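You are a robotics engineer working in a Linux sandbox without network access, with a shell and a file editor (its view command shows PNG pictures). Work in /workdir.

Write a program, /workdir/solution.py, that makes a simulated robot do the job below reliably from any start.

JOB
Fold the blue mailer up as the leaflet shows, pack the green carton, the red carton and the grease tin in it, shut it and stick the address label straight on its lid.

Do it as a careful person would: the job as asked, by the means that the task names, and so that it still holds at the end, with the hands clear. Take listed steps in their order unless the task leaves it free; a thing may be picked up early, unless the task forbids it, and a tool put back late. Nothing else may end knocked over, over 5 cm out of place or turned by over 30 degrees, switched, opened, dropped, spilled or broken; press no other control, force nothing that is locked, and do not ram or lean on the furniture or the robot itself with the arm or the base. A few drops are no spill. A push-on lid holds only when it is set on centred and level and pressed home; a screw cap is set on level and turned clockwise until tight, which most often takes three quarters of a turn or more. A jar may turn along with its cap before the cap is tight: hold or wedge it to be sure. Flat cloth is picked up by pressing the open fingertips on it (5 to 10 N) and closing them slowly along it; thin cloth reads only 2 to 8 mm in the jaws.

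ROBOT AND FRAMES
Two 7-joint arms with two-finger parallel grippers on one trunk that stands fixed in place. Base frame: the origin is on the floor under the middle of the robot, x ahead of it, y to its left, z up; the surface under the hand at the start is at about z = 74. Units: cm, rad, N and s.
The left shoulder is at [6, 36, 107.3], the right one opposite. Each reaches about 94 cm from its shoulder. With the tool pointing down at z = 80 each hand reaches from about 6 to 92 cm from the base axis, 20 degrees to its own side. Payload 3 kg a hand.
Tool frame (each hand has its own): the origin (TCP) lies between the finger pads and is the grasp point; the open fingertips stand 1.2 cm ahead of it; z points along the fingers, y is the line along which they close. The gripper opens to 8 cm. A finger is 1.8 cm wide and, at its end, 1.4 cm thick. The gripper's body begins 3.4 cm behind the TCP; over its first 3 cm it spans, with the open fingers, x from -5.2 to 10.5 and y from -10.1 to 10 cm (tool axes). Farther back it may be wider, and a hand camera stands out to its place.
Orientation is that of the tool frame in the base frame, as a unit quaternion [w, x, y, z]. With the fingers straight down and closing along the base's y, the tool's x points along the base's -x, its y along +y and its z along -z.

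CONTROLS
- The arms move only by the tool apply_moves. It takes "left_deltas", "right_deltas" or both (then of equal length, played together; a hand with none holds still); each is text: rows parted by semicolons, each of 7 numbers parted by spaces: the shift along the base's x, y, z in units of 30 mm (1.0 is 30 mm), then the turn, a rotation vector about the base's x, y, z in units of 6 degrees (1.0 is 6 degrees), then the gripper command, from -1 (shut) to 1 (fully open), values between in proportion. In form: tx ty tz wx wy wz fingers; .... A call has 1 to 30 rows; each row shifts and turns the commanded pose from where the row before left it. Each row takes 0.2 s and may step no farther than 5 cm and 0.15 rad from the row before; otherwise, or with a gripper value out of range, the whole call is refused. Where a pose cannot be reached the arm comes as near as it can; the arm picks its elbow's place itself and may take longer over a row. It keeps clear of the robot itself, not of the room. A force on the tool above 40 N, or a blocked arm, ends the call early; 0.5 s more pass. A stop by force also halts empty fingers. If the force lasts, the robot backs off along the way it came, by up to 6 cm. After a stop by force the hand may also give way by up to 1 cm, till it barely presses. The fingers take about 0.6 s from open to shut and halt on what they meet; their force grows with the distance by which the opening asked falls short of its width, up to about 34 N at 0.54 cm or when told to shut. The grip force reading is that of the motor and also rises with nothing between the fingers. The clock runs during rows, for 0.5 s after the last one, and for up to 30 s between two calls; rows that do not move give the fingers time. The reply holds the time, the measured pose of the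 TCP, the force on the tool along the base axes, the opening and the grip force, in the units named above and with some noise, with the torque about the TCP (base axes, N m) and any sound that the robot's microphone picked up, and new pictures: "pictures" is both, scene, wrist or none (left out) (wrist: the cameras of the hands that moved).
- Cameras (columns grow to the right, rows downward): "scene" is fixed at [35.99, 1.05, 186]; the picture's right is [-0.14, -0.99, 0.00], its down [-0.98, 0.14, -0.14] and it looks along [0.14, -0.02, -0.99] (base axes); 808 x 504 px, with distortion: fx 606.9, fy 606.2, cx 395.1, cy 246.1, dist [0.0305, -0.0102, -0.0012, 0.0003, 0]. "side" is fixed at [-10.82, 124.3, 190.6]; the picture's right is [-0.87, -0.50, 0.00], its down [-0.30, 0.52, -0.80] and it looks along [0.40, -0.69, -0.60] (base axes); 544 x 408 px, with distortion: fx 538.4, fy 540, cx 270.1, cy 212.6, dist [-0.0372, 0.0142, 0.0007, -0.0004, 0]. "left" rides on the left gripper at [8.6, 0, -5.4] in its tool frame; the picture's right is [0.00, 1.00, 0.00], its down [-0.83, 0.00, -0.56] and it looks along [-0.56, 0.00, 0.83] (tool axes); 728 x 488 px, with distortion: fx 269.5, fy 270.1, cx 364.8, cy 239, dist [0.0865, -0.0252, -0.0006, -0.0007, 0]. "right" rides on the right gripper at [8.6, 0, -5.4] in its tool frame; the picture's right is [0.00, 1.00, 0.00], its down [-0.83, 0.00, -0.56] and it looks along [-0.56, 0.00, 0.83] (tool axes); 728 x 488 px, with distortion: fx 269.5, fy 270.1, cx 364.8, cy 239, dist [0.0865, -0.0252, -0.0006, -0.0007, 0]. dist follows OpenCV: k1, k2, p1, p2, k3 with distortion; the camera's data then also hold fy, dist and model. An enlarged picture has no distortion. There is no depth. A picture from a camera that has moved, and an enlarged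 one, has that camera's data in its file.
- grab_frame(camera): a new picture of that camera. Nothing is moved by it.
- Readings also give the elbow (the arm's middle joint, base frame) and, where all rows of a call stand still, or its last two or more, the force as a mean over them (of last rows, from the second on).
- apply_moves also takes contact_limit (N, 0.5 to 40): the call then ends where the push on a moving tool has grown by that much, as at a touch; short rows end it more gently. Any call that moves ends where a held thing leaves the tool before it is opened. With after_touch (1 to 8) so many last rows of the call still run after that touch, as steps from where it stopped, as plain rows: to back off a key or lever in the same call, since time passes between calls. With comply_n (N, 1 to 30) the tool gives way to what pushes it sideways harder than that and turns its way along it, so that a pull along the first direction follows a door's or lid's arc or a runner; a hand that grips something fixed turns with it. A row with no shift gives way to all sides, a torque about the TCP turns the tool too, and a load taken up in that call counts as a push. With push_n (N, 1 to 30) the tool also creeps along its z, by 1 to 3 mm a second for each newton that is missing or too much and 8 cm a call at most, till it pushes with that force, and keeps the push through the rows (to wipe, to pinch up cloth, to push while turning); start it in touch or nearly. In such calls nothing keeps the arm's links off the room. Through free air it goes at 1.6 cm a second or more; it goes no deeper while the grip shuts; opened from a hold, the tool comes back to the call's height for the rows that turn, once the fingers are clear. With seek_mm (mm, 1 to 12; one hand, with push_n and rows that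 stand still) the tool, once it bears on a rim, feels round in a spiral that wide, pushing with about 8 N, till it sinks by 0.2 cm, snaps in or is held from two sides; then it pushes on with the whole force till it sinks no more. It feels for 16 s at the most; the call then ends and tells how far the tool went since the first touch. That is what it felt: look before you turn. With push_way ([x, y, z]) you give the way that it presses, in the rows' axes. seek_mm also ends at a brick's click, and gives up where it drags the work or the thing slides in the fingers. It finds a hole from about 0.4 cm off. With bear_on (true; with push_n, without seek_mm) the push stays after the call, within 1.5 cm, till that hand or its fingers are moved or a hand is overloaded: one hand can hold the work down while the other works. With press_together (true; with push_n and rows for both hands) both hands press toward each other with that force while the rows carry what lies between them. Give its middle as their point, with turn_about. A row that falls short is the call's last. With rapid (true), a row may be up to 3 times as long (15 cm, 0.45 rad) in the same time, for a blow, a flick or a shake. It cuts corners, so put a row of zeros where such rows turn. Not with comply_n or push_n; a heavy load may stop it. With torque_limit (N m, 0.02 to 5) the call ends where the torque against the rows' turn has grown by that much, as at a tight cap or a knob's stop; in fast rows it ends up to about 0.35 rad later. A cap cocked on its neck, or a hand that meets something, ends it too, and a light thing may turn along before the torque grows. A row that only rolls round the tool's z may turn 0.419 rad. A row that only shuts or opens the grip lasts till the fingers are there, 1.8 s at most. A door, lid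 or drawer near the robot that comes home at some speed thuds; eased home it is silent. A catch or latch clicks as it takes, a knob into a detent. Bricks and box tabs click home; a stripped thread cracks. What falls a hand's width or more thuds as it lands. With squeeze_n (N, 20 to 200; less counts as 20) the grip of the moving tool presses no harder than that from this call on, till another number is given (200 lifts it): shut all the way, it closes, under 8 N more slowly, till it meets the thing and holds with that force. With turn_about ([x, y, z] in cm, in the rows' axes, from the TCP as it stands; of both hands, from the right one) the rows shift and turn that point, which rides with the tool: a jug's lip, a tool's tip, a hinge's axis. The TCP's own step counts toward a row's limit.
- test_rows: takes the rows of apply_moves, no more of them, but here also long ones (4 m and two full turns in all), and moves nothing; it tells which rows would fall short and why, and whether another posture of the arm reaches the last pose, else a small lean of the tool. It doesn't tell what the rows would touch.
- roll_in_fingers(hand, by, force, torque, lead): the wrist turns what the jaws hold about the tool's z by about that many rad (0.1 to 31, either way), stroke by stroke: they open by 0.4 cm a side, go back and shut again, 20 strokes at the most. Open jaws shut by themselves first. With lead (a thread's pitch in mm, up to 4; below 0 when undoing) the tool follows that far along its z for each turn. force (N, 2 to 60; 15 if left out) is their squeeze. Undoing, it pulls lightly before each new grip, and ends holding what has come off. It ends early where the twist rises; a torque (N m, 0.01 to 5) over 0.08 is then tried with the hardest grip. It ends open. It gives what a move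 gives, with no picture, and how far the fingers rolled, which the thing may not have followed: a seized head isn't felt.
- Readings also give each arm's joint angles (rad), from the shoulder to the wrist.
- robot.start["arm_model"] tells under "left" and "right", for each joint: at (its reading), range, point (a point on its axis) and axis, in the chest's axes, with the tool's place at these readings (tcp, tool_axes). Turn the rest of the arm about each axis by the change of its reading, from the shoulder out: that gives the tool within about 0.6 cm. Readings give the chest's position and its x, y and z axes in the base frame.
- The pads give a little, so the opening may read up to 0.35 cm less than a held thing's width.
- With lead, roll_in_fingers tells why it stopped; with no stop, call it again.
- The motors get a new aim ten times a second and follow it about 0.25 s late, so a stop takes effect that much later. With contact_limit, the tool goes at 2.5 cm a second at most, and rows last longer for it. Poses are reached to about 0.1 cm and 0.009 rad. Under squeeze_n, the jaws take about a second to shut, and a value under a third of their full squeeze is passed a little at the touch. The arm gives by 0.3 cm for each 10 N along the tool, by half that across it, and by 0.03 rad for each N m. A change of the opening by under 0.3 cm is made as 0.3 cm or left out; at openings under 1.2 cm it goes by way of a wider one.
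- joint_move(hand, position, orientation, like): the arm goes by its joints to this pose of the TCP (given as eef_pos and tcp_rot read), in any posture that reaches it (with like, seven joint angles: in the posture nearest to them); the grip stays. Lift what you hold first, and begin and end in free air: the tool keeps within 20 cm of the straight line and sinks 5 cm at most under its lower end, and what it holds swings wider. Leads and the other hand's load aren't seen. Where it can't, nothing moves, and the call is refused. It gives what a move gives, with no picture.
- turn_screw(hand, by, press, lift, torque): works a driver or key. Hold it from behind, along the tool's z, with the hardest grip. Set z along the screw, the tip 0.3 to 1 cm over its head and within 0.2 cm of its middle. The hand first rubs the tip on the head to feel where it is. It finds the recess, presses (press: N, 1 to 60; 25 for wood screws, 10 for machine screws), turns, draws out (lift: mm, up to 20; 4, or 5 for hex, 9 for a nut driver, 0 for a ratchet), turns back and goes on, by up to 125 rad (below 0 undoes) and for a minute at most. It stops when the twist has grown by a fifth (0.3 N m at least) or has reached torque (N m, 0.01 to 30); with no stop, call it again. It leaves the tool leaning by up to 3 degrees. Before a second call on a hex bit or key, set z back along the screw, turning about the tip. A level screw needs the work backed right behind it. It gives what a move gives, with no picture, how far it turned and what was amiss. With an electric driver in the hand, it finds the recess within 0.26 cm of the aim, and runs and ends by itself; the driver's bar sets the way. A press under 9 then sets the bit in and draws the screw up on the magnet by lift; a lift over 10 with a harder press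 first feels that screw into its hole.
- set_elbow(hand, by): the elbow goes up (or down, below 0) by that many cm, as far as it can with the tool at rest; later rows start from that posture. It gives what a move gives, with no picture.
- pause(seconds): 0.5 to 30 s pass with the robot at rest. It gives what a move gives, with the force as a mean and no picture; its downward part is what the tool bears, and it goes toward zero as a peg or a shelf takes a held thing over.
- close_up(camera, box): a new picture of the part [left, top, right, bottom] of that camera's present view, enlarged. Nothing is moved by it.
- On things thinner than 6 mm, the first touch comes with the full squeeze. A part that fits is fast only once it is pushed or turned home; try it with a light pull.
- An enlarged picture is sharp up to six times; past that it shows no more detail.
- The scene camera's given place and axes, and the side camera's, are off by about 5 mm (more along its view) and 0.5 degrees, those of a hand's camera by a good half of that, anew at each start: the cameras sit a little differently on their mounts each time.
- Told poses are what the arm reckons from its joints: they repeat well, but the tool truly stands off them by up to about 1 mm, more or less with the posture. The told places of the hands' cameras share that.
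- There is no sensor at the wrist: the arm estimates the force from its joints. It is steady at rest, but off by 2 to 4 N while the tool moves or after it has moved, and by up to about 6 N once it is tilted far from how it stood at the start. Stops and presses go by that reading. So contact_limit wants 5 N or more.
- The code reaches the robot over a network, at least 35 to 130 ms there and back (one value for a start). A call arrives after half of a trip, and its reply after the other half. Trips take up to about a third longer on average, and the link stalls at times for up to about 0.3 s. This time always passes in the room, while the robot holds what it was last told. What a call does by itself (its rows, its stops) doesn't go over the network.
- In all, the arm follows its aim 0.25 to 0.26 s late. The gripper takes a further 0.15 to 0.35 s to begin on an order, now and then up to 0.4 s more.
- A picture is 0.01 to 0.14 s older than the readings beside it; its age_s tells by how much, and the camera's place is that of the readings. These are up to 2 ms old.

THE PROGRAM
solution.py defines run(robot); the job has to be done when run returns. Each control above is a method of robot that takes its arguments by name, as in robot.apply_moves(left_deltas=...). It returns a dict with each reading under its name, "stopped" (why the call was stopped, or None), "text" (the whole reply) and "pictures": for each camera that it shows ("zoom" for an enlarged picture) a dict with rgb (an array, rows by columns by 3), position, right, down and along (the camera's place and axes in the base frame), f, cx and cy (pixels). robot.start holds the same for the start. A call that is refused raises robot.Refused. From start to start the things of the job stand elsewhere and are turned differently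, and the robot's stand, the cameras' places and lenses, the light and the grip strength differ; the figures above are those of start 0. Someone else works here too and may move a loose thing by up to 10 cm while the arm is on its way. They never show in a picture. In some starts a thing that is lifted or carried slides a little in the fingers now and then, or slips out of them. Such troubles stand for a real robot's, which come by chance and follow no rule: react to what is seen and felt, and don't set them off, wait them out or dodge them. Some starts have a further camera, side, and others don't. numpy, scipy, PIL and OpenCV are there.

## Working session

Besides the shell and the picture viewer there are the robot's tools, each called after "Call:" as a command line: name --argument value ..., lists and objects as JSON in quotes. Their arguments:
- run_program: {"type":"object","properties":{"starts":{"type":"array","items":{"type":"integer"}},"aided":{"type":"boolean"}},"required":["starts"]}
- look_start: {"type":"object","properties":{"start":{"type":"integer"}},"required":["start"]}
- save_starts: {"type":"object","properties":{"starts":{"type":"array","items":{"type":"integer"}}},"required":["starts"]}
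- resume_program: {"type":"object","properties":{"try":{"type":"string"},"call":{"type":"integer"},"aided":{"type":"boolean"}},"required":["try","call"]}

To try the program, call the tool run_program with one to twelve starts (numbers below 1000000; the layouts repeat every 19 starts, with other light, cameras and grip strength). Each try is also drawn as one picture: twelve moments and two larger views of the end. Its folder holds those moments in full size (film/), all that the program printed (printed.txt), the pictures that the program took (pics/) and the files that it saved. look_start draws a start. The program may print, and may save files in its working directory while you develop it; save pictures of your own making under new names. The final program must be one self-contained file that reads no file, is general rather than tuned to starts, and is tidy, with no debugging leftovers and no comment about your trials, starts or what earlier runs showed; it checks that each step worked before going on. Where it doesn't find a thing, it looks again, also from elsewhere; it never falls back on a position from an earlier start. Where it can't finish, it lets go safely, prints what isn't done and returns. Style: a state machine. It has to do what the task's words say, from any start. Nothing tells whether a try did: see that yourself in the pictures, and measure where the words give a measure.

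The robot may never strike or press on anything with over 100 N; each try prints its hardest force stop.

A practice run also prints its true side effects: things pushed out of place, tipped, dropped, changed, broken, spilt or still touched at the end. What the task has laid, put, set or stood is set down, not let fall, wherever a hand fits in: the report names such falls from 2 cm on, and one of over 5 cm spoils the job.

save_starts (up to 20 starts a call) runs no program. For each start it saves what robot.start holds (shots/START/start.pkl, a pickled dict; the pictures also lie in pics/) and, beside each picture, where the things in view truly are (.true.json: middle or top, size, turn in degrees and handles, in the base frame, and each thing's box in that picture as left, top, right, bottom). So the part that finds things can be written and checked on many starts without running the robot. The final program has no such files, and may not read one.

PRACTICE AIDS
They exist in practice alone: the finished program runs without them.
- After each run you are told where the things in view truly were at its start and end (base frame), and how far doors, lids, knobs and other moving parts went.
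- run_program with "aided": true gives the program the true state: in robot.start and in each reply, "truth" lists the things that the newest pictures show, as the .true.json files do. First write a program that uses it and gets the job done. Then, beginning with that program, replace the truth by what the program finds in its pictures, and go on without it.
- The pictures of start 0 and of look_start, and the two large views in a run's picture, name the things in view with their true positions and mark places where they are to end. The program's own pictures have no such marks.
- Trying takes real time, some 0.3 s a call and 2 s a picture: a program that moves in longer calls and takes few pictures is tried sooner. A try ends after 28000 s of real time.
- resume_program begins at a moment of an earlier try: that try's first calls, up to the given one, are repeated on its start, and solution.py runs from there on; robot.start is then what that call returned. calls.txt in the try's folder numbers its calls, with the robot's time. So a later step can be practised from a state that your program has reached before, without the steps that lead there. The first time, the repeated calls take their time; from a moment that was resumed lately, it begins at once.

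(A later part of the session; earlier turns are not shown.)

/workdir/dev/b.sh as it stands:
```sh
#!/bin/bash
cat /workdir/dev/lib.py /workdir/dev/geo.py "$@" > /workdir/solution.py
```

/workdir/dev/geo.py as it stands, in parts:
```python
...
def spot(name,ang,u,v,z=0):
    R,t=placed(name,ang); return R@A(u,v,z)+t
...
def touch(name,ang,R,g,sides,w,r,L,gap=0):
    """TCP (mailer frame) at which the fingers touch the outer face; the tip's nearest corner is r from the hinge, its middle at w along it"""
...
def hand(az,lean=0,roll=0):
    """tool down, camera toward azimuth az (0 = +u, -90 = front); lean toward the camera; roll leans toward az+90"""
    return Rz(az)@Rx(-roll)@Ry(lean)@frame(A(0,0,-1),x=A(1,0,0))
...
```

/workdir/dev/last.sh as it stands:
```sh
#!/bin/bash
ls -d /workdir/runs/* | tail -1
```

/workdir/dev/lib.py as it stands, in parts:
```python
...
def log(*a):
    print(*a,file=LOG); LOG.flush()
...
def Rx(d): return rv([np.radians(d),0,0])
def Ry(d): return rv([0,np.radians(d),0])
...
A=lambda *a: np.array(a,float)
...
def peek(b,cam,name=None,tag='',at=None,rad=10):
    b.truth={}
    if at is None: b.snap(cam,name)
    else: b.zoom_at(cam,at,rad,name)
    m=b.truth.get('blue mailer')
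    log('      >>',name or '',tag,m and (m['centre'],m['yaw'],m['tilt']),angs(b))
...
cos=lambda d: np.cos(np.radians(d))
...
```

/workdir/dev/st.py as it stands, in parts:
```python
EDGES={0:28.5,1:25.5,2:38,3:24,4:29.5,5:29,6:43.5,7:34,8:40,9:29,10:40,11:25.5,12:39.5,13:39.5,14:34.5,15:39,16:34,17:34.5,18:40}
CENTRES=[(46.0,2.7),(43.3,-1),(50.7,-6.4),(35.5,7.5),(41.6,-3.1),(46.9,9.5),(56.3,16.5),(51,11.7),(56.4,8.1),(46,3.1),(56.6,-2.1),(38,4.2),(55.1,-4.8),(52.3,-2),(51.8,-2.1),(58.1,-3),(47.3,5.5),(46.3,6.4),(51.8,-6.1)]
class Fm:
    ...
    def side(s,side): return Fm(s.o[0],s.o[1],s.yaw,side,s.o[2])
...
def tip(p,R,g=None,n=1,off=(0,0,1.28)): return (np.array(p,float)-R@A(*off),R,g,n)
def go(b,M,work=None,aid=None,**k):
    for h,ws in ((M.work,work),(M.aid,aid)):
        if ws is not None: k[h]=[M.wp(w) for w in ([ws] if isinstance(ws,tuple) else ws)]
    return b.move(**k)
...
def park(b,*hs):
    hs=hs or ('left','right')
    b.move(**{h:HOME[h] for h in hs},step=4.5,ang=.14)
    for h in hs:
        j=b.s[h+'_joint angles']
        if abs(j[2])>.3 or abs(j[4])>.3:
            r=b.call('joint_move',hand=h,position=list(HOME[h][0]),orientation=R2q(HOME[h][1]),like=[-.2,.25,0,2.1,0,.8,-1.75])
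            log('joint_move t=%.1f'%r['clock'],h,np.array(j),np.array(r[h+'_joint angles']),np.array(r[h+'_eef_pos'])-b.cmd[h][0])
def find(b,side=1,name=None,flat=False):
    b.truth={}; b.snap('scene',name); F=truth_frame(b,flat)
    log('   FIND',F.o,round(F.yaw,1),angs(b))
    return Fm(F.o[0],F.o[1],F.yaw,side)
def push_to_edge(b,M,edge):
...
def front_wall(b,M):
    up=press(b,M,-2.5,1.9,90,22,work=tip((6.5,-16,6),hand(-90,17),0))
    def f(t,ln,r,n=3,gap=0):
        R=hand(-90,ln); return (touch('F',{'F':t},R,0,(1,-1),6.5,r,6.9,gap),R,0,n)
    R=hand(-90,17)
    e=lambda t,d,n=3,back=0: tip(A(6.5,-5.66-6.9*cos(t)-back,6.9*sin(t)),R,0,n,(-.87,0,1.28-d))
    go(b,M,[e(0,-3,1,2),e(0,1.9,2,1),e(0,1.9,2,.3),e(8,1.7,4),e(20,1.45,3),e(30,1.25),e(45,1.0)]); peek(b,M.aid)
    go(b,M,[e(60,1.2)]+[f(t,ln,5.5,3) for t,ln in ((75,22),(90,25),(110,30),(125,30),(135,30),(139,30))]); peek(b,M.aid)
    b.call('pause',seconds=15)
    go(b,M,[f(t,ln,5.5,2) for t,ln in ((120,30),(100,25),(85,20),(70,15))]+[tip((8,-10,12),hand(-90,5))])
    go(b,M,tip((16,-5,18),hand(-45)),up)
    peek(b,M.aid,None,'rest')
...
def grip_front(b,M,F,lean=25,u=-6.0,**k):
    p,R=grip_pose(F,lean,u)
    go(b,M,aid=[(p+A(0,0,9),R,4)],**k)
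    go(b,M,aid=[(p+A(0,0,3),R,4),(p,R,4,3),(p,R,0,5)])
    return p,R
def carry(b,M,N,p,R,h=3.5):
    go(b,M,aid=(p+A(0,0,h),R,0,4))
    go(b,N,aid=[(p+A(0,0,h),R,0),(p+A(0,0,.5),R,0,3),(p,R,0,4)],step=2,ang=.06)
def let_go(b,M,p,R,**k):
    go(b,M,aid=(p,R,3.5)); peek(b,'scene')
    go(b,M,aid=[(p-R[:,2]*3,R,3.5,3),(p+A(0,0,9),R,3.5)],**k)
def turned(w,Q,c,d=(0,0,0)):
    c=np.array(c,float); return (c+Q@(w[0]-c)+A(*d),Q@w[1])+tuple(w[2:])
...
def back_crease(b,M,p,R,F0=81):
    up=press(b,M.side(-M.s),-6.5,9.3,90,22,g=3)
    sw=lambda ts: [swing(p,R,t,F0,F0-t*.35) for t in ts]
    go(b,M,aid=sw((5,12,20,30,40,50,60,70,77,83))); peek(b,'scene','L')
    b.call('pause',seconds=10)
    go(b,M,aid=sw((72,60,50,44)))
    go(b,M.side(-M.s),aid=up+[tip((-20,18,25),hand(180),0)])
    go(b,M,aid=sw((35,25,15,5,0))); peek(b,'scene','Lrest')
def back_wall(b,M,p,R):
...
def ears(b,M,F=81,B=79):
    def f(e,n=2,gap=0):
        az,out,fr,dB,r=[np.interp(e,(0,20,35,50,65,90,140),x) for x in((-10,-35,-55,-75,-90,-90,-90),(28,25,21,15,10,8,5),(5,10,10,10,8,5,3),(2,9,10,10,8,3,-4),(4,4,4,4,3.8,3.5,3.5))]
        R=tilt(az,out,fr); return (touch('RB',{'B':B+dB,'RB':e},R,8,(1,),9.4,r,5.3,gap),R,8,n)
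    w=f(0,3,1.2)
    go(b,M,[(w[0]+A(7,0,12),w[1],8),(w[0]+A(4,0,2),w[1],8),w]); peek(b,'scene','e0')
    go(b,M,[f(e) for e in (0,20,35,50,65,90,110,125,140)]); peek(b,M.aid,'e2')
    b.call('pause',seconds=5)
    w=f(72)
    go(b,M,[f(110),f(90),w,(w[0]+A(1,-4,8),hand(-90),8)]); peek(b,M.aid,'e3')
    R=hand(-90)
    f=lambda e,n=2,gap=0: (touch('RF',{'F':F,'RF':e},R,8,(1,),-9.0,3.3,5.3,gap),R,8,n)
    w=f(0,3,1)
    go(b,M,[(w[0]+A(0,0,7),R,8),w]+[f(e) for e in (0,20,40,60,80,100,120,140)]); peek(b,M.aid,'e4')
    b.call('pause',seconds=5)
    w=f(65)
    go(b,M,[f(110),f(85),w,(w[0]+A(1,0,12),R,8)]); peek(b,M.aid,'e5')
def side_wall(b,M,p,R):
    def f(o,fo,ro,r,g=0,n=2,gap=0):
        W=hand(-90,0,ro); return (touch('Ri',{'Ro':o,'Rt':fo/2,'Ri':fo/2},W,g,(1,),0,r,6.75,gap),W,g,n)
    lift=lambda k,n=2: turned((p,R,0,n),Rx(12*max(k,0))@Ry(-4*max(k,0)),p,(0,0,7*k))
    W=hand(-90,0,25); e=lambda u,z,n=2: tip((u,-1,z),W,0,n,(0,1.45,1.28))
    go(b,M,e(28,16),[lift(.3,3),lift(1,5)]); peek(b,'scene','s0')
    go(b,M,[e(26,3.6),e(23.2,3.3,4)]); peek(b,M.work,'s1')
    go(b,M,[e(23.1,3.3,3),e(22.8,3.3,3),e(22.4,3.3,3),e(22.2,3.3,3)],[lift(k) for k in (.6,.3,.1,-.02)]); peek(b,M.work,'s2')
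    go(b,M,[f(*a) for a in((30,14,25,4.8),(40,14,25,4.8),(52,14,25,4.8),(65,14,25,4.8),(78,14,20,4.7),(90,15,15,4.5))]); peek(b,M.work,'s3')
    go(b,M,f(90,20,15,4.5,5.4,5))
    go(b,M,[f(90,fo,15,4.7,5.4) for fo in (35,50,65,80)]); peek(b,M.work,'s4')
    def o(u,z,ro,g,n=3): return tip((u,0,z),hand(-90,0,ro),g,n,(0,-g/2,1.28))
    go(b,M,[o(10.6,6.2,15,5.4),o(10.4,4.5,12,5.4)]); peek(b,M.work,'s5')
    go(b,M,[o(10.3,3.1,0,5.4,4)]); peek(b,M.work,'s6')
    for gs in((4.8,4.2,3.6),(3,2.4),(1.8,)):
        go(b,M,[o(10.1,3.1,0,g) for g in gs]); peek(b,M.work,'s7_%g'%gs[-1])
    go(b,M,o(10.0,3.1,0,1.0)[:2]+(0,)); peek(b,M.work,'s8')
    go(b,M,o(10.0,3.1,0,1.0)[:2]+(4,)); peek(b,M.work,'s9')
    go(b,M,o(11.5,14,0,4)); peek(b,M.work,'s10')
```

View /workdir/v/m1.png

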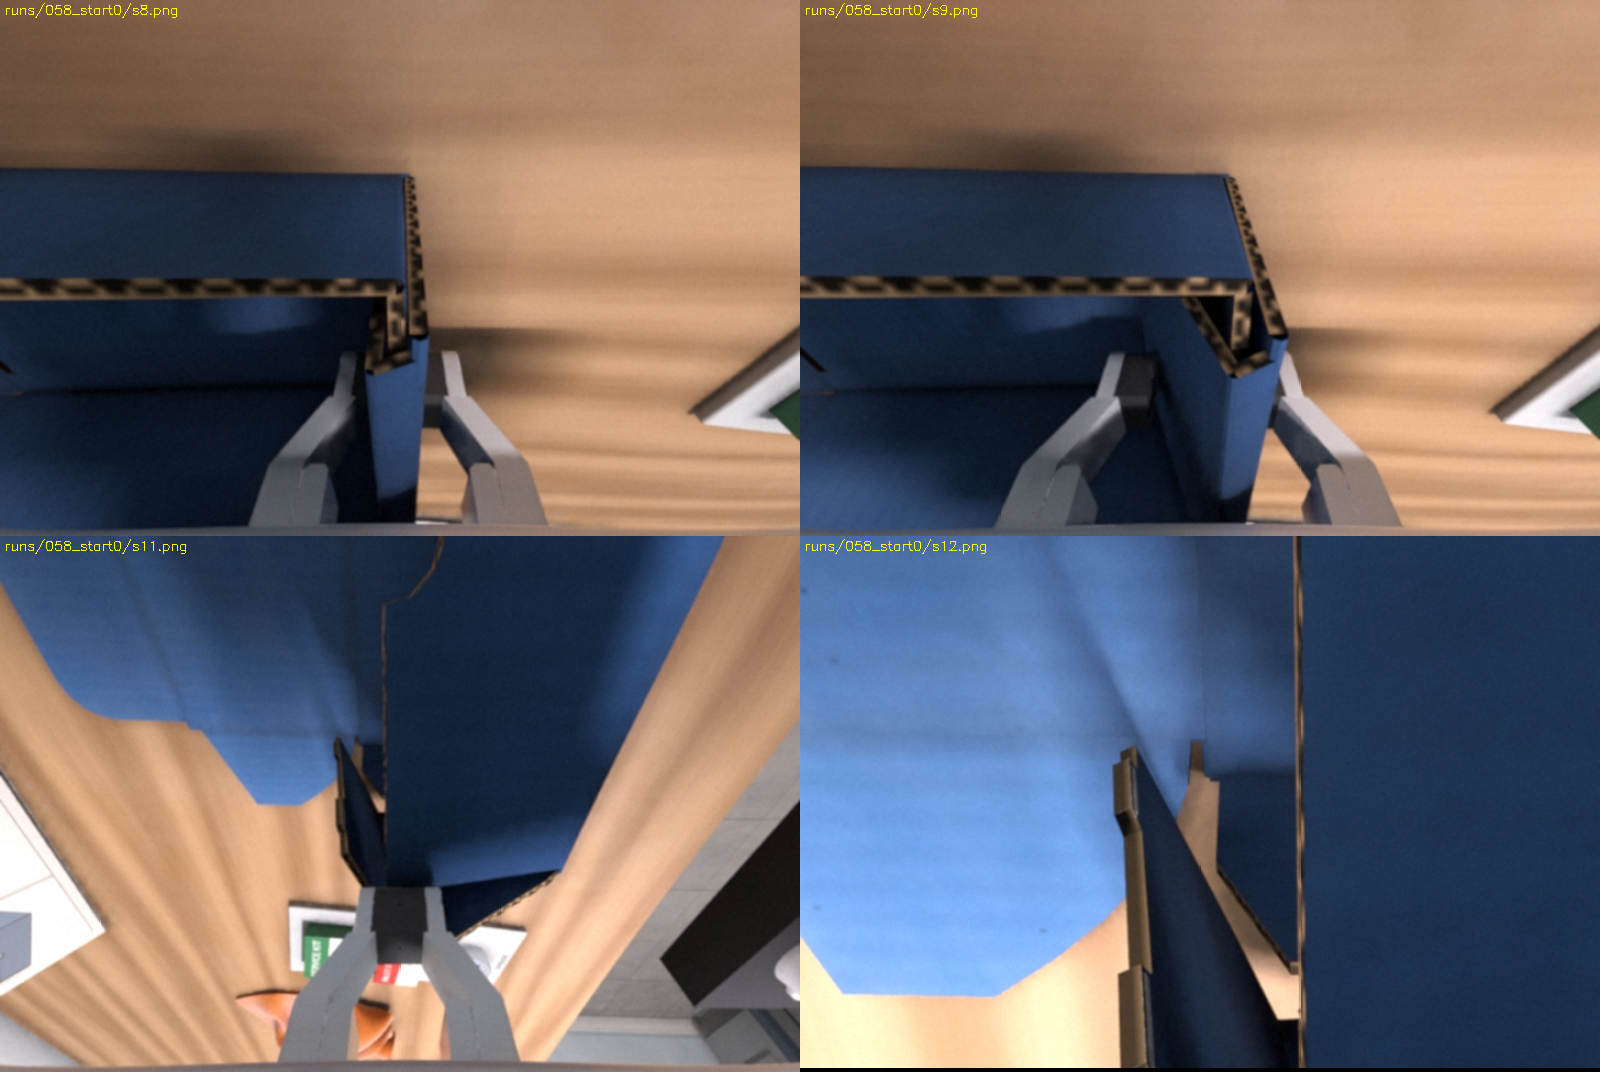

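```bash
cd /workdir; cat > dev/e24.py <<'EOF'
def main(b):
    b.strict=False
    M=Fm(58.5,2.7,-90,-1); b.g['left']=1.1
    def o(u,z,ro,g,n=3): return tip((u,0,z),hand(-90,0,ro),g,n,(0,0,1.28))
    def sh(r,t): peek(b,M.work,None,'%s grip %.1f'%(t,r['left_grip_force']))
    for g in (1.0,.95,.9,.85,.8,.7):
        sh(go(b,M,o(9.5,2.8,0,1.5,3)),'open')
        sh(go(b,M,o(9.5,2.8,0,g,5)),'shut %g'%g)
        if b.truth['blue mailer left wall top']['now']>78: break
    sh(go(b,M,o(9.5,2.8,0,1.5,3)),'open')
    sh(go(b,M,o(9.5,2.8,0,5,5)),'open')
    peek(b,M.work,'s9')
EOF
dev/b.sh dev/st.py dev/e24.py
```

```text
(no output)
```

Call:
resume_program --try "056_start0" --call 112 --aided true

```text
start 0: the program ran to its end; ended at 286 s after 30 calls; force stops 0; side effects: order box left inner is still touched; order box right dust is still touched; picture: runs/059_start0/film.png
truly, at the start (base frame, cm): blue mailer middle [46.0, 2.7, 74.1], turned -73.0 degrees; green carton middle [63.1, 35.1, 75.6], turned -100.0 degrees; blue mailer inside top [46.3, 2.9, 74.3], turned -73.0 degrees; red carton middle [55.4, 36.4, 75.6], turned -100.0 degrees; grease tin middle [47.9, 37.7, 75.6], turned -100.0 degrees; address label middle [48.1, -36.6, 81.5], turned -85.0 degrees; order board middle [55.2, 36.4, 74.4], turned -100.0 degrees; blue mailer left inner wall middle [39.8, 22.6, 74.1], turned to 0.0 degrees (shut 90.0, open 0.0); blue mailer left wall top middle [40.9, 19.0, 74.1], turned to 0.0 degrees (shut 90.0, open 0.0); blue mailer left back ear middle [50.9, 16.9, 74.1], turned to 0.0 degrees (shut 90.0, open 0.0); blue mailer left outer wall middle [42.0, 15.4, 74.1], turned to -0.0 degrees (shut 90.0, open 0.0); blue mailer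 left lid wing middle [59.8, 18.9, 74.1], turned to 0.0 degrees (shut 90.0, open 0.0); blue mailer right back ear middle [58.1, -6.1, 74.1], turned to 0.0 degrees (shut 90.0, open 0.0); blue mailer right wall top middle [51.0, -13.6, 74.1], turned to 0.0 degrees (shut 90.0, open 0.0); blue mailer right outer wall middle [49.9, -10.0, 74.1], turned to -0.0 degrees (shut 90.0, open 0.0); blue mailer right inner wall middle [52.2, -17.1, 74.1], turned to 0.0 degrees (shut 90.0, open 0.0)
truly, at the end (base frame, cm): blue mailer middle [58.4, 3.0, 74.1], turned -91.0 degrees; green carton middle [63.1, 35.1, 75.6], turned -100.0 degrees; blue mailer inside top [58.8, 3.0, 74.3], turned -91.0 degrees; red carton middle [55.4, 36.4, 75.6], turned -100.0 degrees; grease tin middle [47.9, 37.7, 75.6], turned -100.0 degrees; address label middle [48.1, -36.6, 81.5], turned -85.0 degrees; blue mailer left outer wall middle [58.6, 12.9, 77.6], turned to 88.3 degrees (shut 90.0, open 0.0); blue mailer left inner wall middle [58.5, 10.7, 78.4], turned to 86.9 degrees (shut 90.0, open 0.0); blue mailer left wall top middle [58.6, 12.7, 81.2], turned to 64.7 degrees (shut 90.0, open 0.0); blue mailer left back ear middle [61.6, 12.5, 77.4], turned to 89.4 degrees (shut 90.0, open 0.0); blue mailer right lid wing middle [63.5, -8.3, 86.5], turned to 1.7 degrees (shut 90.0, open 0.0); blue mailer left front ear middle [55.0, 12.6, 77.8], turned to 89.2 degrees (shut 90.0, open 0.0); blue mailer left lid wing middle [63.9, 14.2, 86.5], turned to 0.0 degrees (shut 90.0, open 0.0); blue mailer back wall middle [64.0, 2.9, 77.6], turned to 90.9 degrees (shut 90.0, open 0.0); blue mailer right back ear middle [63.9, -9.1, 77.5], turned to -1.1 degrees (shut 90.0, open 0.0); blue mailer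 front wall middle [52.3, 3.1, 77.5], turned to 82.2 degrees (shut 90.0, open 0.0)
truly, parts that move: blue mailer left inner wall turns from 90 (shut) to 0 (open) degrees: 0 at the start, 0 to 112.9 on the way, 86.9 at the end; blue mailer left wall top turns from 90 (shut) to 0 (open) degrees: 0 at the start, 0 to 69.7 on the way, 64.7 at the end; blue mailer left back ear turns from 90 (shut) to 0 (open) degrees: 0 at the start, 0 to 89.7 on the way, 89.4 at the end; blue mailer left outer wall turns from 90 (shut) to 0 (open) degrees: -0 at the start, -0 to 90.1 on the way, 88.3 at the end; blue mailer left lid wing turns from 90 (shut) to 0 (open) degrees: 0 at the start, 0 to 0.1 on the way, 0 at the end; blue mailer right back ear turns from 90 (shut) to 0 (open) degrees: 0 at the start, -1.1 to 0 on the way, -1.1 at the end; blue mailer right wall top turns from 90 (shut) to 0 (open) degrees: 0 at the start, 0 to 0 on the way, 0 at the end; blue mailer right outer wall turns from 90 (shut) to 0 (open) degrees: -0 at the start, -0 to -0 on the way, -0 at the end
```

```bash
cd /workdir; cat $(dev/last.sh)/log.txt | cut -c1-200
```

```text
#1 t=260.7 | l e0.10 F1,0,0 o1.51 el23,17 
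      >>  open grip 0.9 ([58.4, 2.9, 74.1], -91.0, 0) B=90.6 F=82.4 Lo=89.5 Li=103.2 Lt=69.5 lid=1.7 RB=-1.1 LF=89.4 Rw=1.8
#3 t=263.1 | l e0.04 F0,1,-1 o0.94 el23,17 
      >>  shut 1 grip 6.7 ([58.4, 2.7, 74.2], -91.0, 0) B=90.8 F=82.3 Lo=90 Li=110.8 Lt=69.2 lid=1.6 RB=-1.1 LF=89.6 Rw=2.6
#5 t=264.4 | l e0.04 F1,0,-1 o1.37 el23,17 
      >>  open grip 1.0 ([58.4, 2.9, 74.1], -91.0, 0) B=90.8 F=82.3 Lo=89.7 Li=105.7 Lt=68.9 LB=89.5 RB=-1.1 LF=89.5 Rw=1.8
#7 t=266.4 | l e0.05 F-1,0,0 o0.94 el23,17 
      >>  shut 0.95 grip 6.6 ([58.4, 2.7, 74.1], -91.0, 0) B=90.8 F=82.3 Lo=90 Li=110.8 Lt=69.2 lid=1.6 RB=-1.1 LF=89.6 Rw=2.5
#9 t=268.5 | l e0.06 F0,1,1 o1.49 el23,17 
      >>  open grip 1.0 ([58.4, 2.9, 74.1], -91.0, 0) B=90.8 F=82.2 Lo=89.5 Li=103.3 Lt=69.7 lid=1.4 RB=-1.1 LF=89.4 Rw=1.6
#11 t=270.2 | l e0.09 F0,2,-1 o0.90 el23,17 stopped in row 5 (left hand): the held thing left the tool; the commanded pose is now the measu
#12 t=271.0 | l e0.08 F0,1,-1 o0.88 el23,17 
      >>  shut 0.9 grip 34.2 ([58.4, 2.7, 74.2], -90.0, 0) B=91 F=82.3 Lo=90 Li=111.3 Lt=68.8 lid=1.5 RB=-1.1 LF=89.6 Rw=2.7
#14 t=272.9 | l e0.11 F1,2,-1 o1.51 el23,17 
      >>  open grip 0.9 ([58.5, 3.0, 74.1], -91.0, 0) B=90.8 F=82.2 Lo=89.8 Li=103.6 Lt=69 lid=1.4 RB=-1.1 LF=89.5 Rw=1.7
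#16 t=275.0 | l e0.06 F-1,0,-1 o0.92 el23,17 
      >>  shut 0.85 grip 15.6 ([58.5, 2.7, 74.1], -90.0, 0) B=90.9 F=82.3 Lo=90 Li=111.1 Lt=68.9 lid=1.8 RB=-1.1 LF=89.6 Rw=3.6
#18 t=276.5 | l e0.06 F0,0,-1 o1.55 el23,17 
      >>  open grip 1.2 ([58.5, 3.0, 74.1], -91.0, 0) B=90.9 F=82.2 Lo=89.5 Li=104.4 Lt=67.9 LB=89.5 RB=-1.1 LF=89.4 Rw=1.7
#20 t=278.6 | l e0.07 F0,0,-1 o0.92 el23,17 
      >>  shut 0.8 grip 14.5 ([58.5, 2.8, 74.1], -90.0, 0) B=90.9 F=82.3 Lo=90.1 Li=112.9 Lt=67 lid=1.8 RB=-1.1 LF=89.7 Rw=3.3
#22 t=280.1 | l e0.07 F1,0,0 o1.55 el23,17 
      >>  open grip 0.3 ([58.4, 2.9, 74.1], -91.0, 0) B=90.9 F=82.2 Lo=89.6 Li=105.6 Lt=66.7 LB=89.5 RB=-1.1 LF=89.4 Rw=1.6
#24 t=281.9 | l e0.03 F0,1,0 o0.92 el23,17 
      >>  shut 0.7 grip 15.5 ([58.4, 2.7, 74.1], -91.0, 0) B=91 F=82.2 Lo=90 Li=110.7 Lt=69.3 lid=1.7 RB=-1.1 LF=89.6 Rw=2.2
#26 t=283.6 | l e0.05 F0,1,0 o1.55 el23,17 
      >>  open grip 1.1 ([58.4, 3.0, 74.1], -91.0, 0) B=91 F=82.2 Lo=89.5 Li=103.2 Lt=69.1 lid=1.5 RB=-1.1 LF=89.4 Rw=1.7
#28 t=285.7 | l e0.06 F1,0,1 o5.06 el23,17 
      >>  open grip 0.1 ([58.4, 3.0, 74.1], -91.0, 0) B=90.9 F=82.2 Lo=88.3 Li=86.9 Lt=64.7 LB=89.4 RB=-1.1 LF=89.2 Rw=1.7
      >> s9  ([58.4, 3.0, 74.1], -91.0, 0) B=90.9 F=82.2 Lo=88.3 Li=86.9 Lt=64.7 LB=89.4 RB=-1.1 LF=89.2 Rw=1.7
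```

```bash
cd /workdir; cat > dev/e24.py <<'EOF'
def main(b):
    b.strict=False
    M=Fm(58.5,2.7,-90,-1); b.g['left']=1.0
    def o(u,z,ro,g,n=3): return tip((u,0,z),hand(-90,0,ro),g,n,(0,0,1.28))
    def sh(r,t): peek(b,M.work,None,'%s grip %.1f'%(t,r['left_grip_force']))
    for z in np.arange(2.65,1.3,-.15):
        r=go(b,M,o(9.5,z,0,1.0,2)); sh(r,'z %.2f'%z)
        if r['left_force'][2]>25 or r['stopped']: break
    peek(b,M.work,'s8')
    sh(go(b,M,o(9.5,2.8,0,1.5,3)),'open')
    sh(go(b,M,o(9.5,2.8,0,5,5)),'open')
    peek(b,M.work,'s9')
EOF
dev/b.sh dev/st.py dev/e24.py
```

```text
(no output)
```

Call:
resume_program --try "059_start0" --call 116 --aided true

```text
start 0: the program ran to its end; ended at 279 s after 24 calls; force stops 0; side effects: order box right dust is still touched; picture: runs/060_start0/film.png
truly, at the start (base frame, cm): blue mailer middle [46.0, 2.7, 74.1], turned -73.0 degrees; green carton middle [63.1, 35.1, 75.6], turned -100.0 degrees; blue mailer inside top [46.3, 2.9, 74.3], turned -73.0 degrees; red carton middle [55.4, 36.4, 75.6], turned -100.0 degrees; grease tin middle [47.9, 37.7, 75.6], turned -100.0 degrees; address label middle [48.1, -36.6, 81.5], turned -85.0 degrees; order board middle [55.2, 36.4, 74.4], turned -100.0 degrees; blue mailer left inner wall middle [39.8, 22.6, 74.1], turned to 0.0 degrees (shut 90.0, open 0.0); blue mailer left wall top middle [40.9, 19.0, 74.1], turned to 0.0 degrees (shut 90.0, open 0.0); blue mailer left back ear middle [50.9, 16.9, 74.1], turned to 0.0 degrees (shut 90.0, open 0.0); blue mailer left outer wall middle [42.0, 15.4, 74.1], turned to -0.0 degrees (shut 90.0, open 0.0); blue mailer left lid wing middle [59.8, 18.9, 74.1], turned to 0.0 degrees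 (shut 90.0, open 0.0); blue mailer right back ear middle [58.1, -6.1, 74.1], turned to 0.0 degrees (shut 90.0, open 0.0); blue mailer right wall top middle [51.0, -13.6, 74.1], turned to 0.0 degrees (shut 90.0, open 0.0); blue mailer right outer wall middle [49.9, -10.0, 74.1], turned to -0.0 degrees (shut 90.0, open 0.0); blue mailer right inner wall middle [52.2, -17.1, 74.1], turned to 0.0 degrees (shut 90.0, open 0.0)
truly, at the end (base frame, cm): blue mailer middle [58.5, 2.7, 74.1], turned -91.0 degrees; green carton middle [63.1, 35.1, 75.6], turned -100.0 degrees; blue mailer inside top [58.9, 2.7, 74.3], turned -91.0 degrees; red carton middle [55.4, 36.4, 75.6], turned -100.0 degrees; grease tin middle [47.9, 37.7, 75.6], turned -100.0 degrees; address label middle [48.1, -36.6, 81.5], turned -85.0 degrees; blue mailer left inner wall middle [58.6, 11.8, 77.9], turned to 109.5 degrees (shut 90.0, open 0.0); blue mailer left outer wall middle [58.6, 12.6, 77.6], turned to 89.9 degrees (shut 90.0, open 0.0); blue mailer left wall top middle [58.6, 12.2, 81.2], turned to 69.3 degrees (shut 90.0, open 0.0); blue mailer right lid wing middle [63.5, -8.6, 86.5], turned to 2.5 degrees (shut 90.0, open 0.0); blue mailer left front ear middle [55.0, 12.3, 77.8], turned to 89.5 degrees (shut 90.0, open 0.0); blue mailer left lid wing middle [63.9, 13.9, 86.5], turned to 0.1 degrees (shut 90.0, open 0.0); blue mailer right back ear middle [64.0, -9.3, 77.5], turned to -1.1 degrees (shut 90.0, open 0.0); blue mailer back wall middle [64.1, 2.7, 77.6], turned to 91.0 degrees (shut 90.0, open 0.0); blue mailer front wall middle [52.4, 2.8, 77.5], turned to 82.3 degrees (shut 90.0, open 0.0); blue mailer lid middle [63.7, 2.7, 86.5], turned to 1.9 degrees (shut 90.0, open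 0.0)
truly, parts that move: blue mailer left inner wall turns from 90 (shut) to 0 (open) degrees: 0 at the start, 0 to 110.8 on the way, 109.5 at the end; blue mailer left wall top turns from 90 (shut) to 0 (open) degrees: 0 at the start, 0 to 70 on the way, 69.3 at the end; blue mailer left back ear turns from 90 (shut) to 0 (open) degrees: 0 at the start, 0 to 0 on the way, 0 at the end; blue mailer left outer wall turns from 90 (shut) to 0 (open) degrees: -0 at the start, -0 to 90.1 on the way, 89.9 at the end; blue mailer left lid wing turns from 90 (shut) to 0 (open) degrees: 0 at the start, 0 to 0.1 on the way, 0.1 at the end; blue mailer right back ear turns from 90 (shut) to 0 (open) degrees: 0 at the start, -1.1 to 0 on the way, -1.1 at the end; blue mailer right wall top turns from 90 (shut) to 0 (open) degrees: 0 at the start, 0 to 0 on the way, 0 at the end; blue mailer right outer wall turns from 90 (shut) to 0 (open) degrees: -0 at the start, -0 to -0 on the way, -0 at the end
```

```bash
cd /workdir; cat $(dev/last.sh)/log.txt | cut -c1-200
```

```text
#1 t=264.8 | l e0.06 F1,0,1 o1.37 el23,17 
      >>  z 2.65 grip 0.7 ([58.5, 2.8, 74.2], -90.0, 0) B=91 F=82.3 Lo=89.9 Li=107.9 Lt=69 lid=1.5 RB=-1.1 LF=89.5 Rw=3.2
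#3 t=266.6 | l e0.20 F-1,2,5 o0.94 el23,17 
      >>  z 2.50 grip 10.3 ([58.5, 2.7, 74.1], -90.0, 0) B=91 F=82.3 Lo=90 Li=110 Lt=70 lid=1.7 RB=-1.1 LF=89.6 Rw=3.8
#5 t=268.2 | l e0.35 F-4,1,7 o0.97 el23,17 
      >>  z 2.35 grip 14.8 ([58.5, 2.7, 74.1], -90.0, 0) B=91 F=82.3 Lo=90.1 Li=109.9 Lt=69 lid=1.8 RB=-1.1 LF=89.7 Rw=3.6
#7 t=269.8 | l e0.49 F-4,1,11 o1.03 el23,17 
      >>  z 2.20 grip 1.8 ([58.5, 2.7, 74.1], -90.0, 0) B=91 F=82.3 Lo=90.1 Li=109.8 Lt=69 lid=1.9 RB=-1.1 LF=89.7 Rw=3.6
#9 t=270.9 | l e0.64 F-5,2,13 o1.03 el23,17 
      >>  z 2.05 grip 1.5 ([58.5, 2.7, 74.1], -90.0, 0) B=91 F=82.3 Lo=90.1 Li=109.8 Lt=69.1 lid=1.9 RB=-1.1 LF=89.7 Rw=3.7
#11 t=272.0 | l e0.79 F-6,3,16 o1.03 el23,17 
      >>  z 1.90 grip 2.0 ([58.5, 2.7, 74.1], -90.0, 0) B=91 F=82.3 Lo=90.1 Li=109.7 Lt=69.1 lid=1.9 RB=-1.1 LF=89.6 Rw=3.6
#13 t=273.1 | l e0.94 F-6,3,20 o1.03 el23,17 
      >>  z 1.75 grip 1.7 ([58.5, 2.7, 74.1], -90.0, 0) B=91 F=82.3 Lo=90.1 Li=109.7 Lt=69.1 lid=1.9 RB=-1.1 LF=89.7 Rw=3.6
#15 t=274.1 | l e1.09 F-7,4,22 o1.03 el23,17 
      >>  z 1.60 grip 1.1 ([58.5, 2.7, 74.1], -90.0, 0) B=91 F=82.3 Lo=90.1 Li=109.7 Lt=69.1 lid=1.9 RB=-1.1 LF=89.7 Rw=3.6
#17 t=275.2 | l e1.23 F-8,4,26 o1.03 el23,17 
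      >>  z 1.45 grip 1.3 ([58.5, 2.7, 74.1], -90.0, 0) B=91 F=82.3 Lo=90.1 Li=109.7 Lt=69.1 lid=1.9 RB=-1.1 LF=89.7 Rw=3.7
      >> s8  ([58.5, 2.7, 74.1], -90.0, 0) B=91 F=82.3 Lo=90.1 Li=109.7 Lt=69.1 lid=1.9 RB=-1.1 LF=89.7 Rw=3.7
#20 t=276.6 | l e0.04 F0,1,-2 o1.51 el23,17 
      >>  open grip 0.1 ([58.5, 2.7, 74.1], -91.0, 0) B=91 F=82.3 Lo=89.9 Li=109.5 Lt=69.3 lid=1.9 RB=-1.1 LF=89.5 Rw=2.5
#22 t=278.9 | l e0.02 F0,1,-2 o5.02 el23,17 
      >>  open grip 0.1 ([58.5, 2.7, 74.1], -91.0, 0) B=91 F=82.3 Lo=89.9 Li=109.5 Lt=69.3 lid=1.9 RB=-1.1 LF=89.5 Rw=2.5
      >> s9  ([58.5, 2.7, 74.1], -91.0, 0) B=91 F=82.3 Lo=89.9 Li=109.5 Lt=69.3 lid=1.9 RB=-1.1 LF=89.5 Rw=2.5
```

```bash
cd /workdir; cat > dev/e24.py <<'EOF'
def main(b):
    b.strict=False
    M=Fm(58.5,2.7,-90,-1); b.g['left']=1.5
    def o(u,z,ro,g,n=3): return tip((u,0,z),hand(-90,0,ro),g,n,(0,0,1.28))
    def sh(r,t): peek(b,M.work,None,'%s grip %.1f'%(t,r['left_grip_force']))
    for g,z in ((1.0,2.0),(.9,1.8)):
        r=go(b,M,[o(9.5,2.8,0,g,10),o(9.5,z,0,g,8),o(9.5,z,0,g,2)]); sh(r,'z %.2f'%z)
        peek(b,M.work,'s8')
        sh(go(b,M,o(9.5,2.8,0,1.5,3)),'open')
        if b.truth['blue mailer left wall top']['now']>78: break
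    sh(go(b,M,o(9.5,2.8,0,5,5)),'open')
    peek(b,M.work,'s9')
EOF
dev/b.sh dev/st.py dev/e24.py
```

```text
(no output)
```

Call:
resume_program --try "059_start0" --call 114 --aided true

```text
start 0: the program ran to its end; ended at 276 s after 13 calls; force stops 0; side effects: order box left inner is still touched; order box right dust is still touched; order box left roll is still touched; picture: runs/061_start0/film.png
truly, at the start (base frame, cm): blue mailer middle [46.0, 2.7, 74.1], turned -73.0 degrees; green carton middle [63.1, 35.1, 75.6], turned -100.0 degrees; blue mailer inside top [46.3, 2.9, 74.3], turned -73.0 degrees; red carton middle [55.4, 36.4, 75.6], turned -100.0 degrees; grease tin middle [47.9, 37.7, 75.6], turned -100.0 degrees; address label middle [48.1, -36.6, 81.5], turned -85.0 degrees; order board middle [55.2, 36.4, 74.4], turned -100.0 degrees; blue mailer left inner wall middle [39.8, 22.6, 74.1], turned to 0.0 degrees (shut 90.0, open 0.0); blue mailer left wall top middle [40.9, 19.0, 74.1], turned to 0.0 degrees (shut 90.0, open 0.0); blue mailer left back ear middle [50.9, 16.9, 74.1], turned to 0.0 degrees (shut 90.0, open 0.0); blue mailer left outer wall middle [42.0, 15.4, 74.1], turned to -0.0 degrees (shut 90.0, open 0.0); blue mailer left lid wing middle [59.8, 18.9, 74.1], turned to 0.0 degrees (shut 90.0, open 0.0); blue mailer right back ear middle [58.1, -6.1, 74.1], turned to 0.0 degrees (shut 90.0, open 0.0); blue mailer right wall top middle [51.0, -13.6, 74.1], turned to 0.0 degrees (shut 90.0, open 0.0); blue mailer right outer wall middle [49.9, -10.0, 74.1], turned to -0.0 degrees (shut 90.0, open 0.0); blue mailer right inner wall middle [52.2, -17.1, 74.1], turned to 0.0 degrees (shut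 90.0, open 0.0)
truly, at the end (base frame, cm): blue mailer middle [58.4, 3.0, 74.1], turned -91.0 degrees; green carton middle [63.1, 35.1, 75.6], turned -100.0 degrees; blue mailer inside top [58.8, 3.0, 74.3], turned -91.0 degrees; red carton middle [55.4, 36.4, 75.6], turned -100.0 degrees; grease tin middle [47.9, 37.7, 75.6], turned -100.0 degrees; address label middle [48.1, -36.6, 81.5], turned -85.0 degrees; blue mailer left outer wall middle [58.6, 12.9, 77.6], turned to 88.3 degrees (shut 90.0, open 0.0); blue mailer left inner wall middle [58.5, 10.8, 78.4], turned to 87.2 degrees (shut 90.0, open 0.0); blue mailer left wall top middle [58.6, 12.7, 81.2], turned to 65.2 degrees (shut 90.0, open 0.0); blue mailer left back ear middle [61.7, 12.5, 77.4], turned to 89.4 degrees (shut 90.0, open 0.0); blue mailer right lid wing middle [63.5, -8.3, 86.5], turned to 1.6 degrees (shut 90.0, open 0.0); blue mailer left front ear middle [55.0, 12.6, 77.8], turned to 89.2 degrees (shut 90.0, open 0.0); blue mailer left lid wing middle [64.0, 14.2, 86.5], turned to -0.1 degrees (shut 90.0, open 0.0); blue mailer back wall middle [64.0, 2.9, 77.6], turned to 90.5 degrees (shut 90.0, open 0.0); blue mailer right back ear middle [63.9, -9.1, 77.5], turned to -1.1 degrees (shut 90.0, open 0.0); blue mailer front wall middle [52.3, 3.1, 77.5], turned to 82.2 degrees (shut 90.0, open 0.0)
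truly, parts that move: blue mailer left inner wall turns from 90 (shut) to 0 (open) degrees: 0 at the start, 0 to 111.2 on the way, 87.2 at the end; blue mailer left wall top turns from 90 (shut) to 0 (open) degrees: 0 at the start, 0 to 69.7 on the way, 65.2 at the end; blue mailer left back ear turns from 90 (shut) to 0 (open) degrees: 0 at the start, 0 to 89.4 on the way, 89.4 at the end; blue mailer left outer wall turns from 90 (shut) to 0 (open) degrees: -0 at the start, -0 to 90.2 on the way, 88.3 at the end; blue mailer left lid wing turns from 90 (shut) to 0 (open) degrees: 0 at the start, -0.1 to 0.1 on the way, -0.1 at the end; blue mailer right back ear turns from 90 (shut) to 0 (open) degrees: 0 at the start, -1.1 to 0 on the way, -1.1 at the end; blue mailer right wall top turns from 90 (shut) to 0 (open) degrees: 0 at the start, 0 to 0 on the way, 0 at the end; blue mailer right outer wall turns from 90 (shut) to 0 (open) degrees: -0 at the start, -0 to -0 on the way, -0 at the end
```

```bash
cd /workdir; cat $(dev/last.sh)/log.txt | cut -c1-200
```

```text
#1 t=265.6 | l e0.68 F-2,2,15 o1.06 el23,17 
      >>  z 2.00 grip 1.2 ([58.5, 2.7, 74.1], -90.0, 0) B=91 F=82.3 Lo=90.2 Li=109.6 Lt=69 lid=1.8 RB=-1.1 LF=90.2 Rw=3.2
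      >> s8  ([58.5, 2.7, 74.1], -90.0, 0) B=91 F=82.3 Lo=90.2 Li=109.6 Lt=69 lid=1.8 RB=-1.1 LF=90.2 Rw=3.2
#4 t=266.9 | l e0.09 F1,0,-1 o1.48 el23,17 
      >>  open grip 0.3 ([58.4, 3.0, 74.1], -91.0, 0) B=90.9 F=82.3 Lo=89.6 Li=103.9 Lt=69.5 lid=1.6 RB=-1.1 LF=89.4 Rw=1.6
#6 t=272.0 | l e0.94 F-8,5,23 o0.88 el23,17 
      >>  z 1.80 grip 33.9 ([58.5, 2.7, 74.1], -90.0, 0) B=91 F=82.2 Lo=90.1 Li=111.2 Lt=68.8 lid=1.8 RB=-1.1 LF=89.6 Rw=3
      >> s8  ([58.5, 2.7, 74.1], -90.0, 0) B=91 F=82.2 Lo=90.1 Li=111.2 Lt=68.8 lid=1.8 RB=-1.1 LF=89.6 Rw=3
#9 t=273.9 | l e0.08 F1,1,-1 o1.51 el23,17 
      >>  open grip 0.7 ([58.4, 3.0, 74.1], -91.0, 0) B=90.6 F=82.3 Lo=89.8 Li=103.2 Lt=69.7 lid=1.7 RB=-1.1 LF=89.5 Rw=1.7
#11 t=276.2 | l e0.03 F0,0,0 o5.02 el23,17 
      >>  open grip 0.1 ([58.4, 3.0, 74.1], -91.0, 0) B=90.5 F=82.2 Lo=88.3 Li=87.2 Lt=65.2 LB=89.4 RB=-1.1 LF=89.2 Rw=1.6
      >> s9  ([58.4, 3.0, 74.1], -91.0, 0) B=90.5 F=82.2 Lo=88.3 Li=87.2 Lt=65.2 LB=89.4 RB=-1.1 LF=89.2 Rw=1.6
```

```bash
cd /workdir; python3 - <<'EOF'
s=open('dev/st.py').read()
s=s.replace("((75,22),(90,25),(110,30),(125,30),(135,30),(139,30))]); peek(b,M.aid)\n","((75,22),(90,25),(110,30),(125,30),(135,30))]+[f(t,30,3.9/-cos(t),3) for t in (140,146,152)]); peek(b,M.aid)\n")
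s=s.replace("[f(t,ln,5.5,2) for t,ln in ((120,30),(100,25),(85,20),(70,15))]","[f(t,ln,5.2,2) for t,ln in ((135,30),(120,30),(100,25),(85,20),(70,15))]")
s=s.replace("w=f(0,3,1)\n    go(b,M,[(w[0]+A(0,0,7),R,8),w]+[f(e) for e in (0,20,40,60,80,100,120,140)])","w=f(-12,3,.8)\n    go(b,M,[(w[0]+A(0,0,7),R,8),w]+[f(e) for e in (-12,0,20,40,60,80,100,120,140)])")
i=s.index('def side_wall')
s=s[:i]+'''def side_wall(b,M,p,R,first=True):
    def f(o,fo,ro,r,g=0,n=2,gap=0):
        W=hand(-90,0,ro); return (touch('Ri',{'Ro':o,'Rt':fo/2,'Ri':fo/2},W,g,(1,),0,r,6.75,gap),W,g,n)
    if first: lift=lambda k,n=2: turned((p,R,0,n),Rx(12*max(k,0))@Ry(-4*max(k,0)),p,(0,0,7*k))
    else: lift=lambda k,n=2: turned((p,R,0,n),Ry(-4*max(k,0)),p,(0,0,4.6*k))
    W=hand(-90,0,30); e=lambda u,z,n=2: tip((u,-1,z),W,0,n,(0,1.45,1.28))
    go(b,M,e(28,16),[lift(.3,3),lift(1,5)]); peek(b,'scene','s0'); log(b.truth.get('blue mailer %s inner wall'%M.work))
    go(b,M,[e(26,3.8),e(23.5,3.7,5)]); peek(b,M.work,'s1')
    go(b,M,[e(23.3,3.7,3),e(22.9,3.7,3),e(22.4,3.7,3),e(22.0,3.7,3)],[lift(k) for k in (.6,.3,.1,-.02)]); peek(b,M.work,'s2')
    go(b,M,[f(*a) for a in((32,14,28,4.8),(42,14,25,4.8),(52,14,25,4.8),(65,14,25,4.8),(78,14,20,4.7),(90,15,15,4.5))]); peek(b,M.work,'s3')
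    go(b,M,f(90,20,15,4.5,5.4,5))
    go(b,M,[f(90,fo,15,4.7,5.4) for fo in (35,50,65,80)]); peek(b,M.work,'s4')
    if first:
        go(b,M,aid=(p,R,3.5))
        go(b,M,aid=[(p-R[:,2]*3,R,3.5,3),(p+A(-6,0,12),R,3.5)])
        W=hand(180,15)
        g=lambda t,n=2,d=0: tip(spot('Lw',{'B':t},-13,18.8)+A(0,1.45+d,0),W,0,n)
        w=g(66,2,2)
        go(b,M,aid=[(w[0]+A(-7,-12,6),W,0),(w[0]+A(-7,0,2),W,0),w])
        go(b,M,aid=[g(t,3) for t in (70,80,88,90)]); peek(b,M.work,'a2')
    def o(u,z,ro,g,n=3): return tip((u,0,z),hand(-90,0,ro),g,n,(0,-g/2,1.28))
    go(b,M,[o(10.6,6.2,15,5.4),o(10.4,4.5,12,5.4)]); peek(b,M.work,'s5')
    go(b,M,[o(10.3,3.1,0,5.4,4)]); peek(b,M.work,'s6')
    for gs in((4.8,4.2,3.6),(3,2.4),(1.8,)):
        go(b,M,[o(10.1,3.1,0,g) for g in gs]); peek(b,M.work,'s7_%g'%gs[-1])
'''
open('dev/st.py','w').write(s)
EOF
cat > dev/e25.py <<'EOF'
def start(b):
    c=b.truth['blue mailer']['centre']; lay=int(np.argmin([np.hypot(c[0]-x,c[1]-y) for x,y in CENTRES])); edge=EDGES[lay]
    park(b); M=find(b,flat=True); M=M.side(1 if M.yaw<-90 else -1); y0=M.o[1]
    push_to_edge(b,M,edge)
    M=find(b,M.s,flat=True)
    front_wall(b,M)
    park(b); M=find(b,M.s)
    N=Fm(48,y0,-90,M.s)
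    p,R=grip_front(b,M,87,0,-3)
    carry(b,M,N,p,R); let_go(b,N,p,R); park(b); N=find(b,1)
    p,R=grip_front(b,N,87,20,-6.5)
    back_crease(b,N,p,R,87)
    back_wall(b,N,p,R)
    park(b); N=find(b,-1)
    p,R=grip_front(b,N,89,15,-5.5)
    M=Fm(58.5,y0,-90,-1); carry(b,N,M,p,R,1.5); peek(b,'scene')
    ears(b,M,89,74)
    side_wall(b,M,p,R)
    return M
def main(b):
    M=start(b)
    b.strict=False
    def o(u,z,ro,g,n=3): return tip((u,0,z),hand(-90,0,ro),g,n,(0,0,1.28))
    def sh(r,t): peek(b,M.work,None,'%s grip %.1f'%(t,r['left_grip_force']))
    sh(go(b,M,o(9.5,3,0,1.0,10)),'shut')
    sh(go(b,M,[o(9.5,2.8,0,1.0,10),o(9.5,1.9,0,1.0,8),o(9.5,1.9,0,1.0,2)]),'down')
    sh(go(b,M,o(9.5,2.8,0,1.5,3)),'open')
    sh(go(b,M,o(9.5,2.8,0,5,5)),'open')
    peek(b,M.work,'s9')
EOF
dev/b.sh dev/st.py dev/e25.py
```

```text
(no output)
```

Call:
run_program --starts '[0]' --aided true

```text
start 0: the program ran to its end; ended at 267 s after 112 calls; force stops 0; side effects: order box left inner is still touched; picture: runs/062_start0/film.png
truly, at the start (base frame, cm): blue mailer middle [46.0, 2.7, 74.1], turned -73.0 degrees; green carton middle [63.1, 35.1, 75.6], turned -100.0 degrees; blue mailer inside top [46.3, 2.9, 74.3], turned -73.0 degrees; red carton middle [55.4, 36.4, 75.6], turned -100.0 degrees; grease tin middle [47.9, 37.7, 75.6], turned -100.0 degrees; address label middle [48.1, -36.6, 81.5], turned -85.0 degrees; order board middle [55.2, 36.4, 74.4], turned -100.0 degrees; blue mailer left inner wall middle [39.8, 22.6, 74.1], turned to 0.0 degrees (shut 90.0, open 0.0); blue mailer left wall top middle [40.9, 19.0, 74.1], turned to 0.0 degrees (shut 90.0, open 0.0); blue mailer left back ear middle [50.9, 16.9, 74.1],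 turned to 0.0 degrees (shut 90.0, open 0.0); blue mailer left outer wall middle [42.0, 15.4, 74.1], turned to -0.0 degrees (shut 90.0, open 0.0); blue mailer left lid wing middle [59.8, 18.9, 74.1], turned to 0.0 degrees (shut 90.0, open 0.0); blue mailer right back ear middle [58.1, -6.1, 74.1], turned to 0.0 degrees (shut 90.0, open 0.0); blue mailer right wall top middle [51.0, -13.6, 74.1], turned to 0.0 degrees (shut 90.0, open 0.0); blue mailer right outer wall middle [49.9, -10.0, 74.1], turned to -0.0 degrees (shut 90.0, open 0.0); blue mailer right inner wall middle [52.2, -17.1, 74.1], turned to 0.0 degrees (shut 90.0, open 0.0)
truly, at the end (base frame, cm): blue mailer middle [58.5, 3.1, 74.1], turned -91.0 degrees; green carton middle [63.1, 35.1, 75.6], turned -100.0 degrees; blue mailer inside top [58.9, 3.1, 74.3], turned -91.0 degrees; red carton middle [55.4, 36.4, 75.6], turned -100.0 degrees; grease tin middle [47.9, 37.7, 75.6], turned -100.0 degrees; address label middle [48.1, -36.6, 81.5], turned -85.0 degrees; blue mailer left outer wall middle [58.6, 13.0, 77.6], turned to 87.6 degrees (shut 90.0, open 0.0); blue mailer left inner wall middle [58.6, 10.6, 78.5], turned to 75.3 degrees (shut 90.0, open 0.0); blue mailer left wall top middle [58.6, 12.8, 81.2], turned to 72.3 degrees (shut 90.0, open 0.0); blue mailer left front ear middle [55.4, 12.6, 77.5], turned to 89.3 degrees (shut 90.0, open 0.0); blue mailer left back ear middle [61.8, 12.5, 77.5], turned to 89.3 degrees (shut 90.0, open 0.0); blue mailer right lid wing middle [63.9, -8.3, 86.5], turned to 1.5 degrees (shut 90.0, open 0.0); blue mailer left lid wing middle [64.2, 14.3, 86.5], turned to 0.1 degrees (shut 90.0, open 0.0); blue mailer front wall middle [52.8, 3.1, 77.6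], turned to 88.9 degrees (shut 90.0, open 0.0); blue mailer back wall middle [64.2, 3.0, 77.6], turned to 89.6 degrees (shut 90.0, open 0.0); blue mailer right back ear middle [64.1, -9.0, 77.5], turned to -1.1 degrees (shut 90.0, open 0.0)
truly, parts that move: blue mailer left inner wall turns from 90 (shut) to 0 (open) degrees: 0 at the start, 0 to 87.7 on the way, 75.3 at the end; blue mailer left wall top turns from 90 (shut) to 0 (open) degrees: 0 at the start, -0.5 to 98.7 on the way, 72.3 at the end; blue mailer left back ear turns from 90 (shut) to 0 (open) degrees: 0 at the start, -2.8 to 140.3 on the way, 89.3 at the end; blue mailer left outer wall turns from 90 (shut) to 0 (open) degrees: -0 at the start, -0.2 to 90.3 on the way, 87.6 at the end; blue mailer left lid wing turns from 90 (shut) to 0 (open) degrees: 0 at the start, 0 to 0.1 on the way, 0.1 at the end; blue mailer right back ear turns from 90 (shut) to 0 (open) degrees: 0 at the start, -1.2 to 0.5 on the way, -1.1 at the end; blue mailer right wall top turns from 90 (shut) to 0 (open) degrees: 0 at the start, 0 to 0 on the way, 0 at the end; blue mailer right outer wall turns from 90 (shut) to 0 (open) degrees: -0 at the start, -0 to 1.5 on the way, 0.5 at the end
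```

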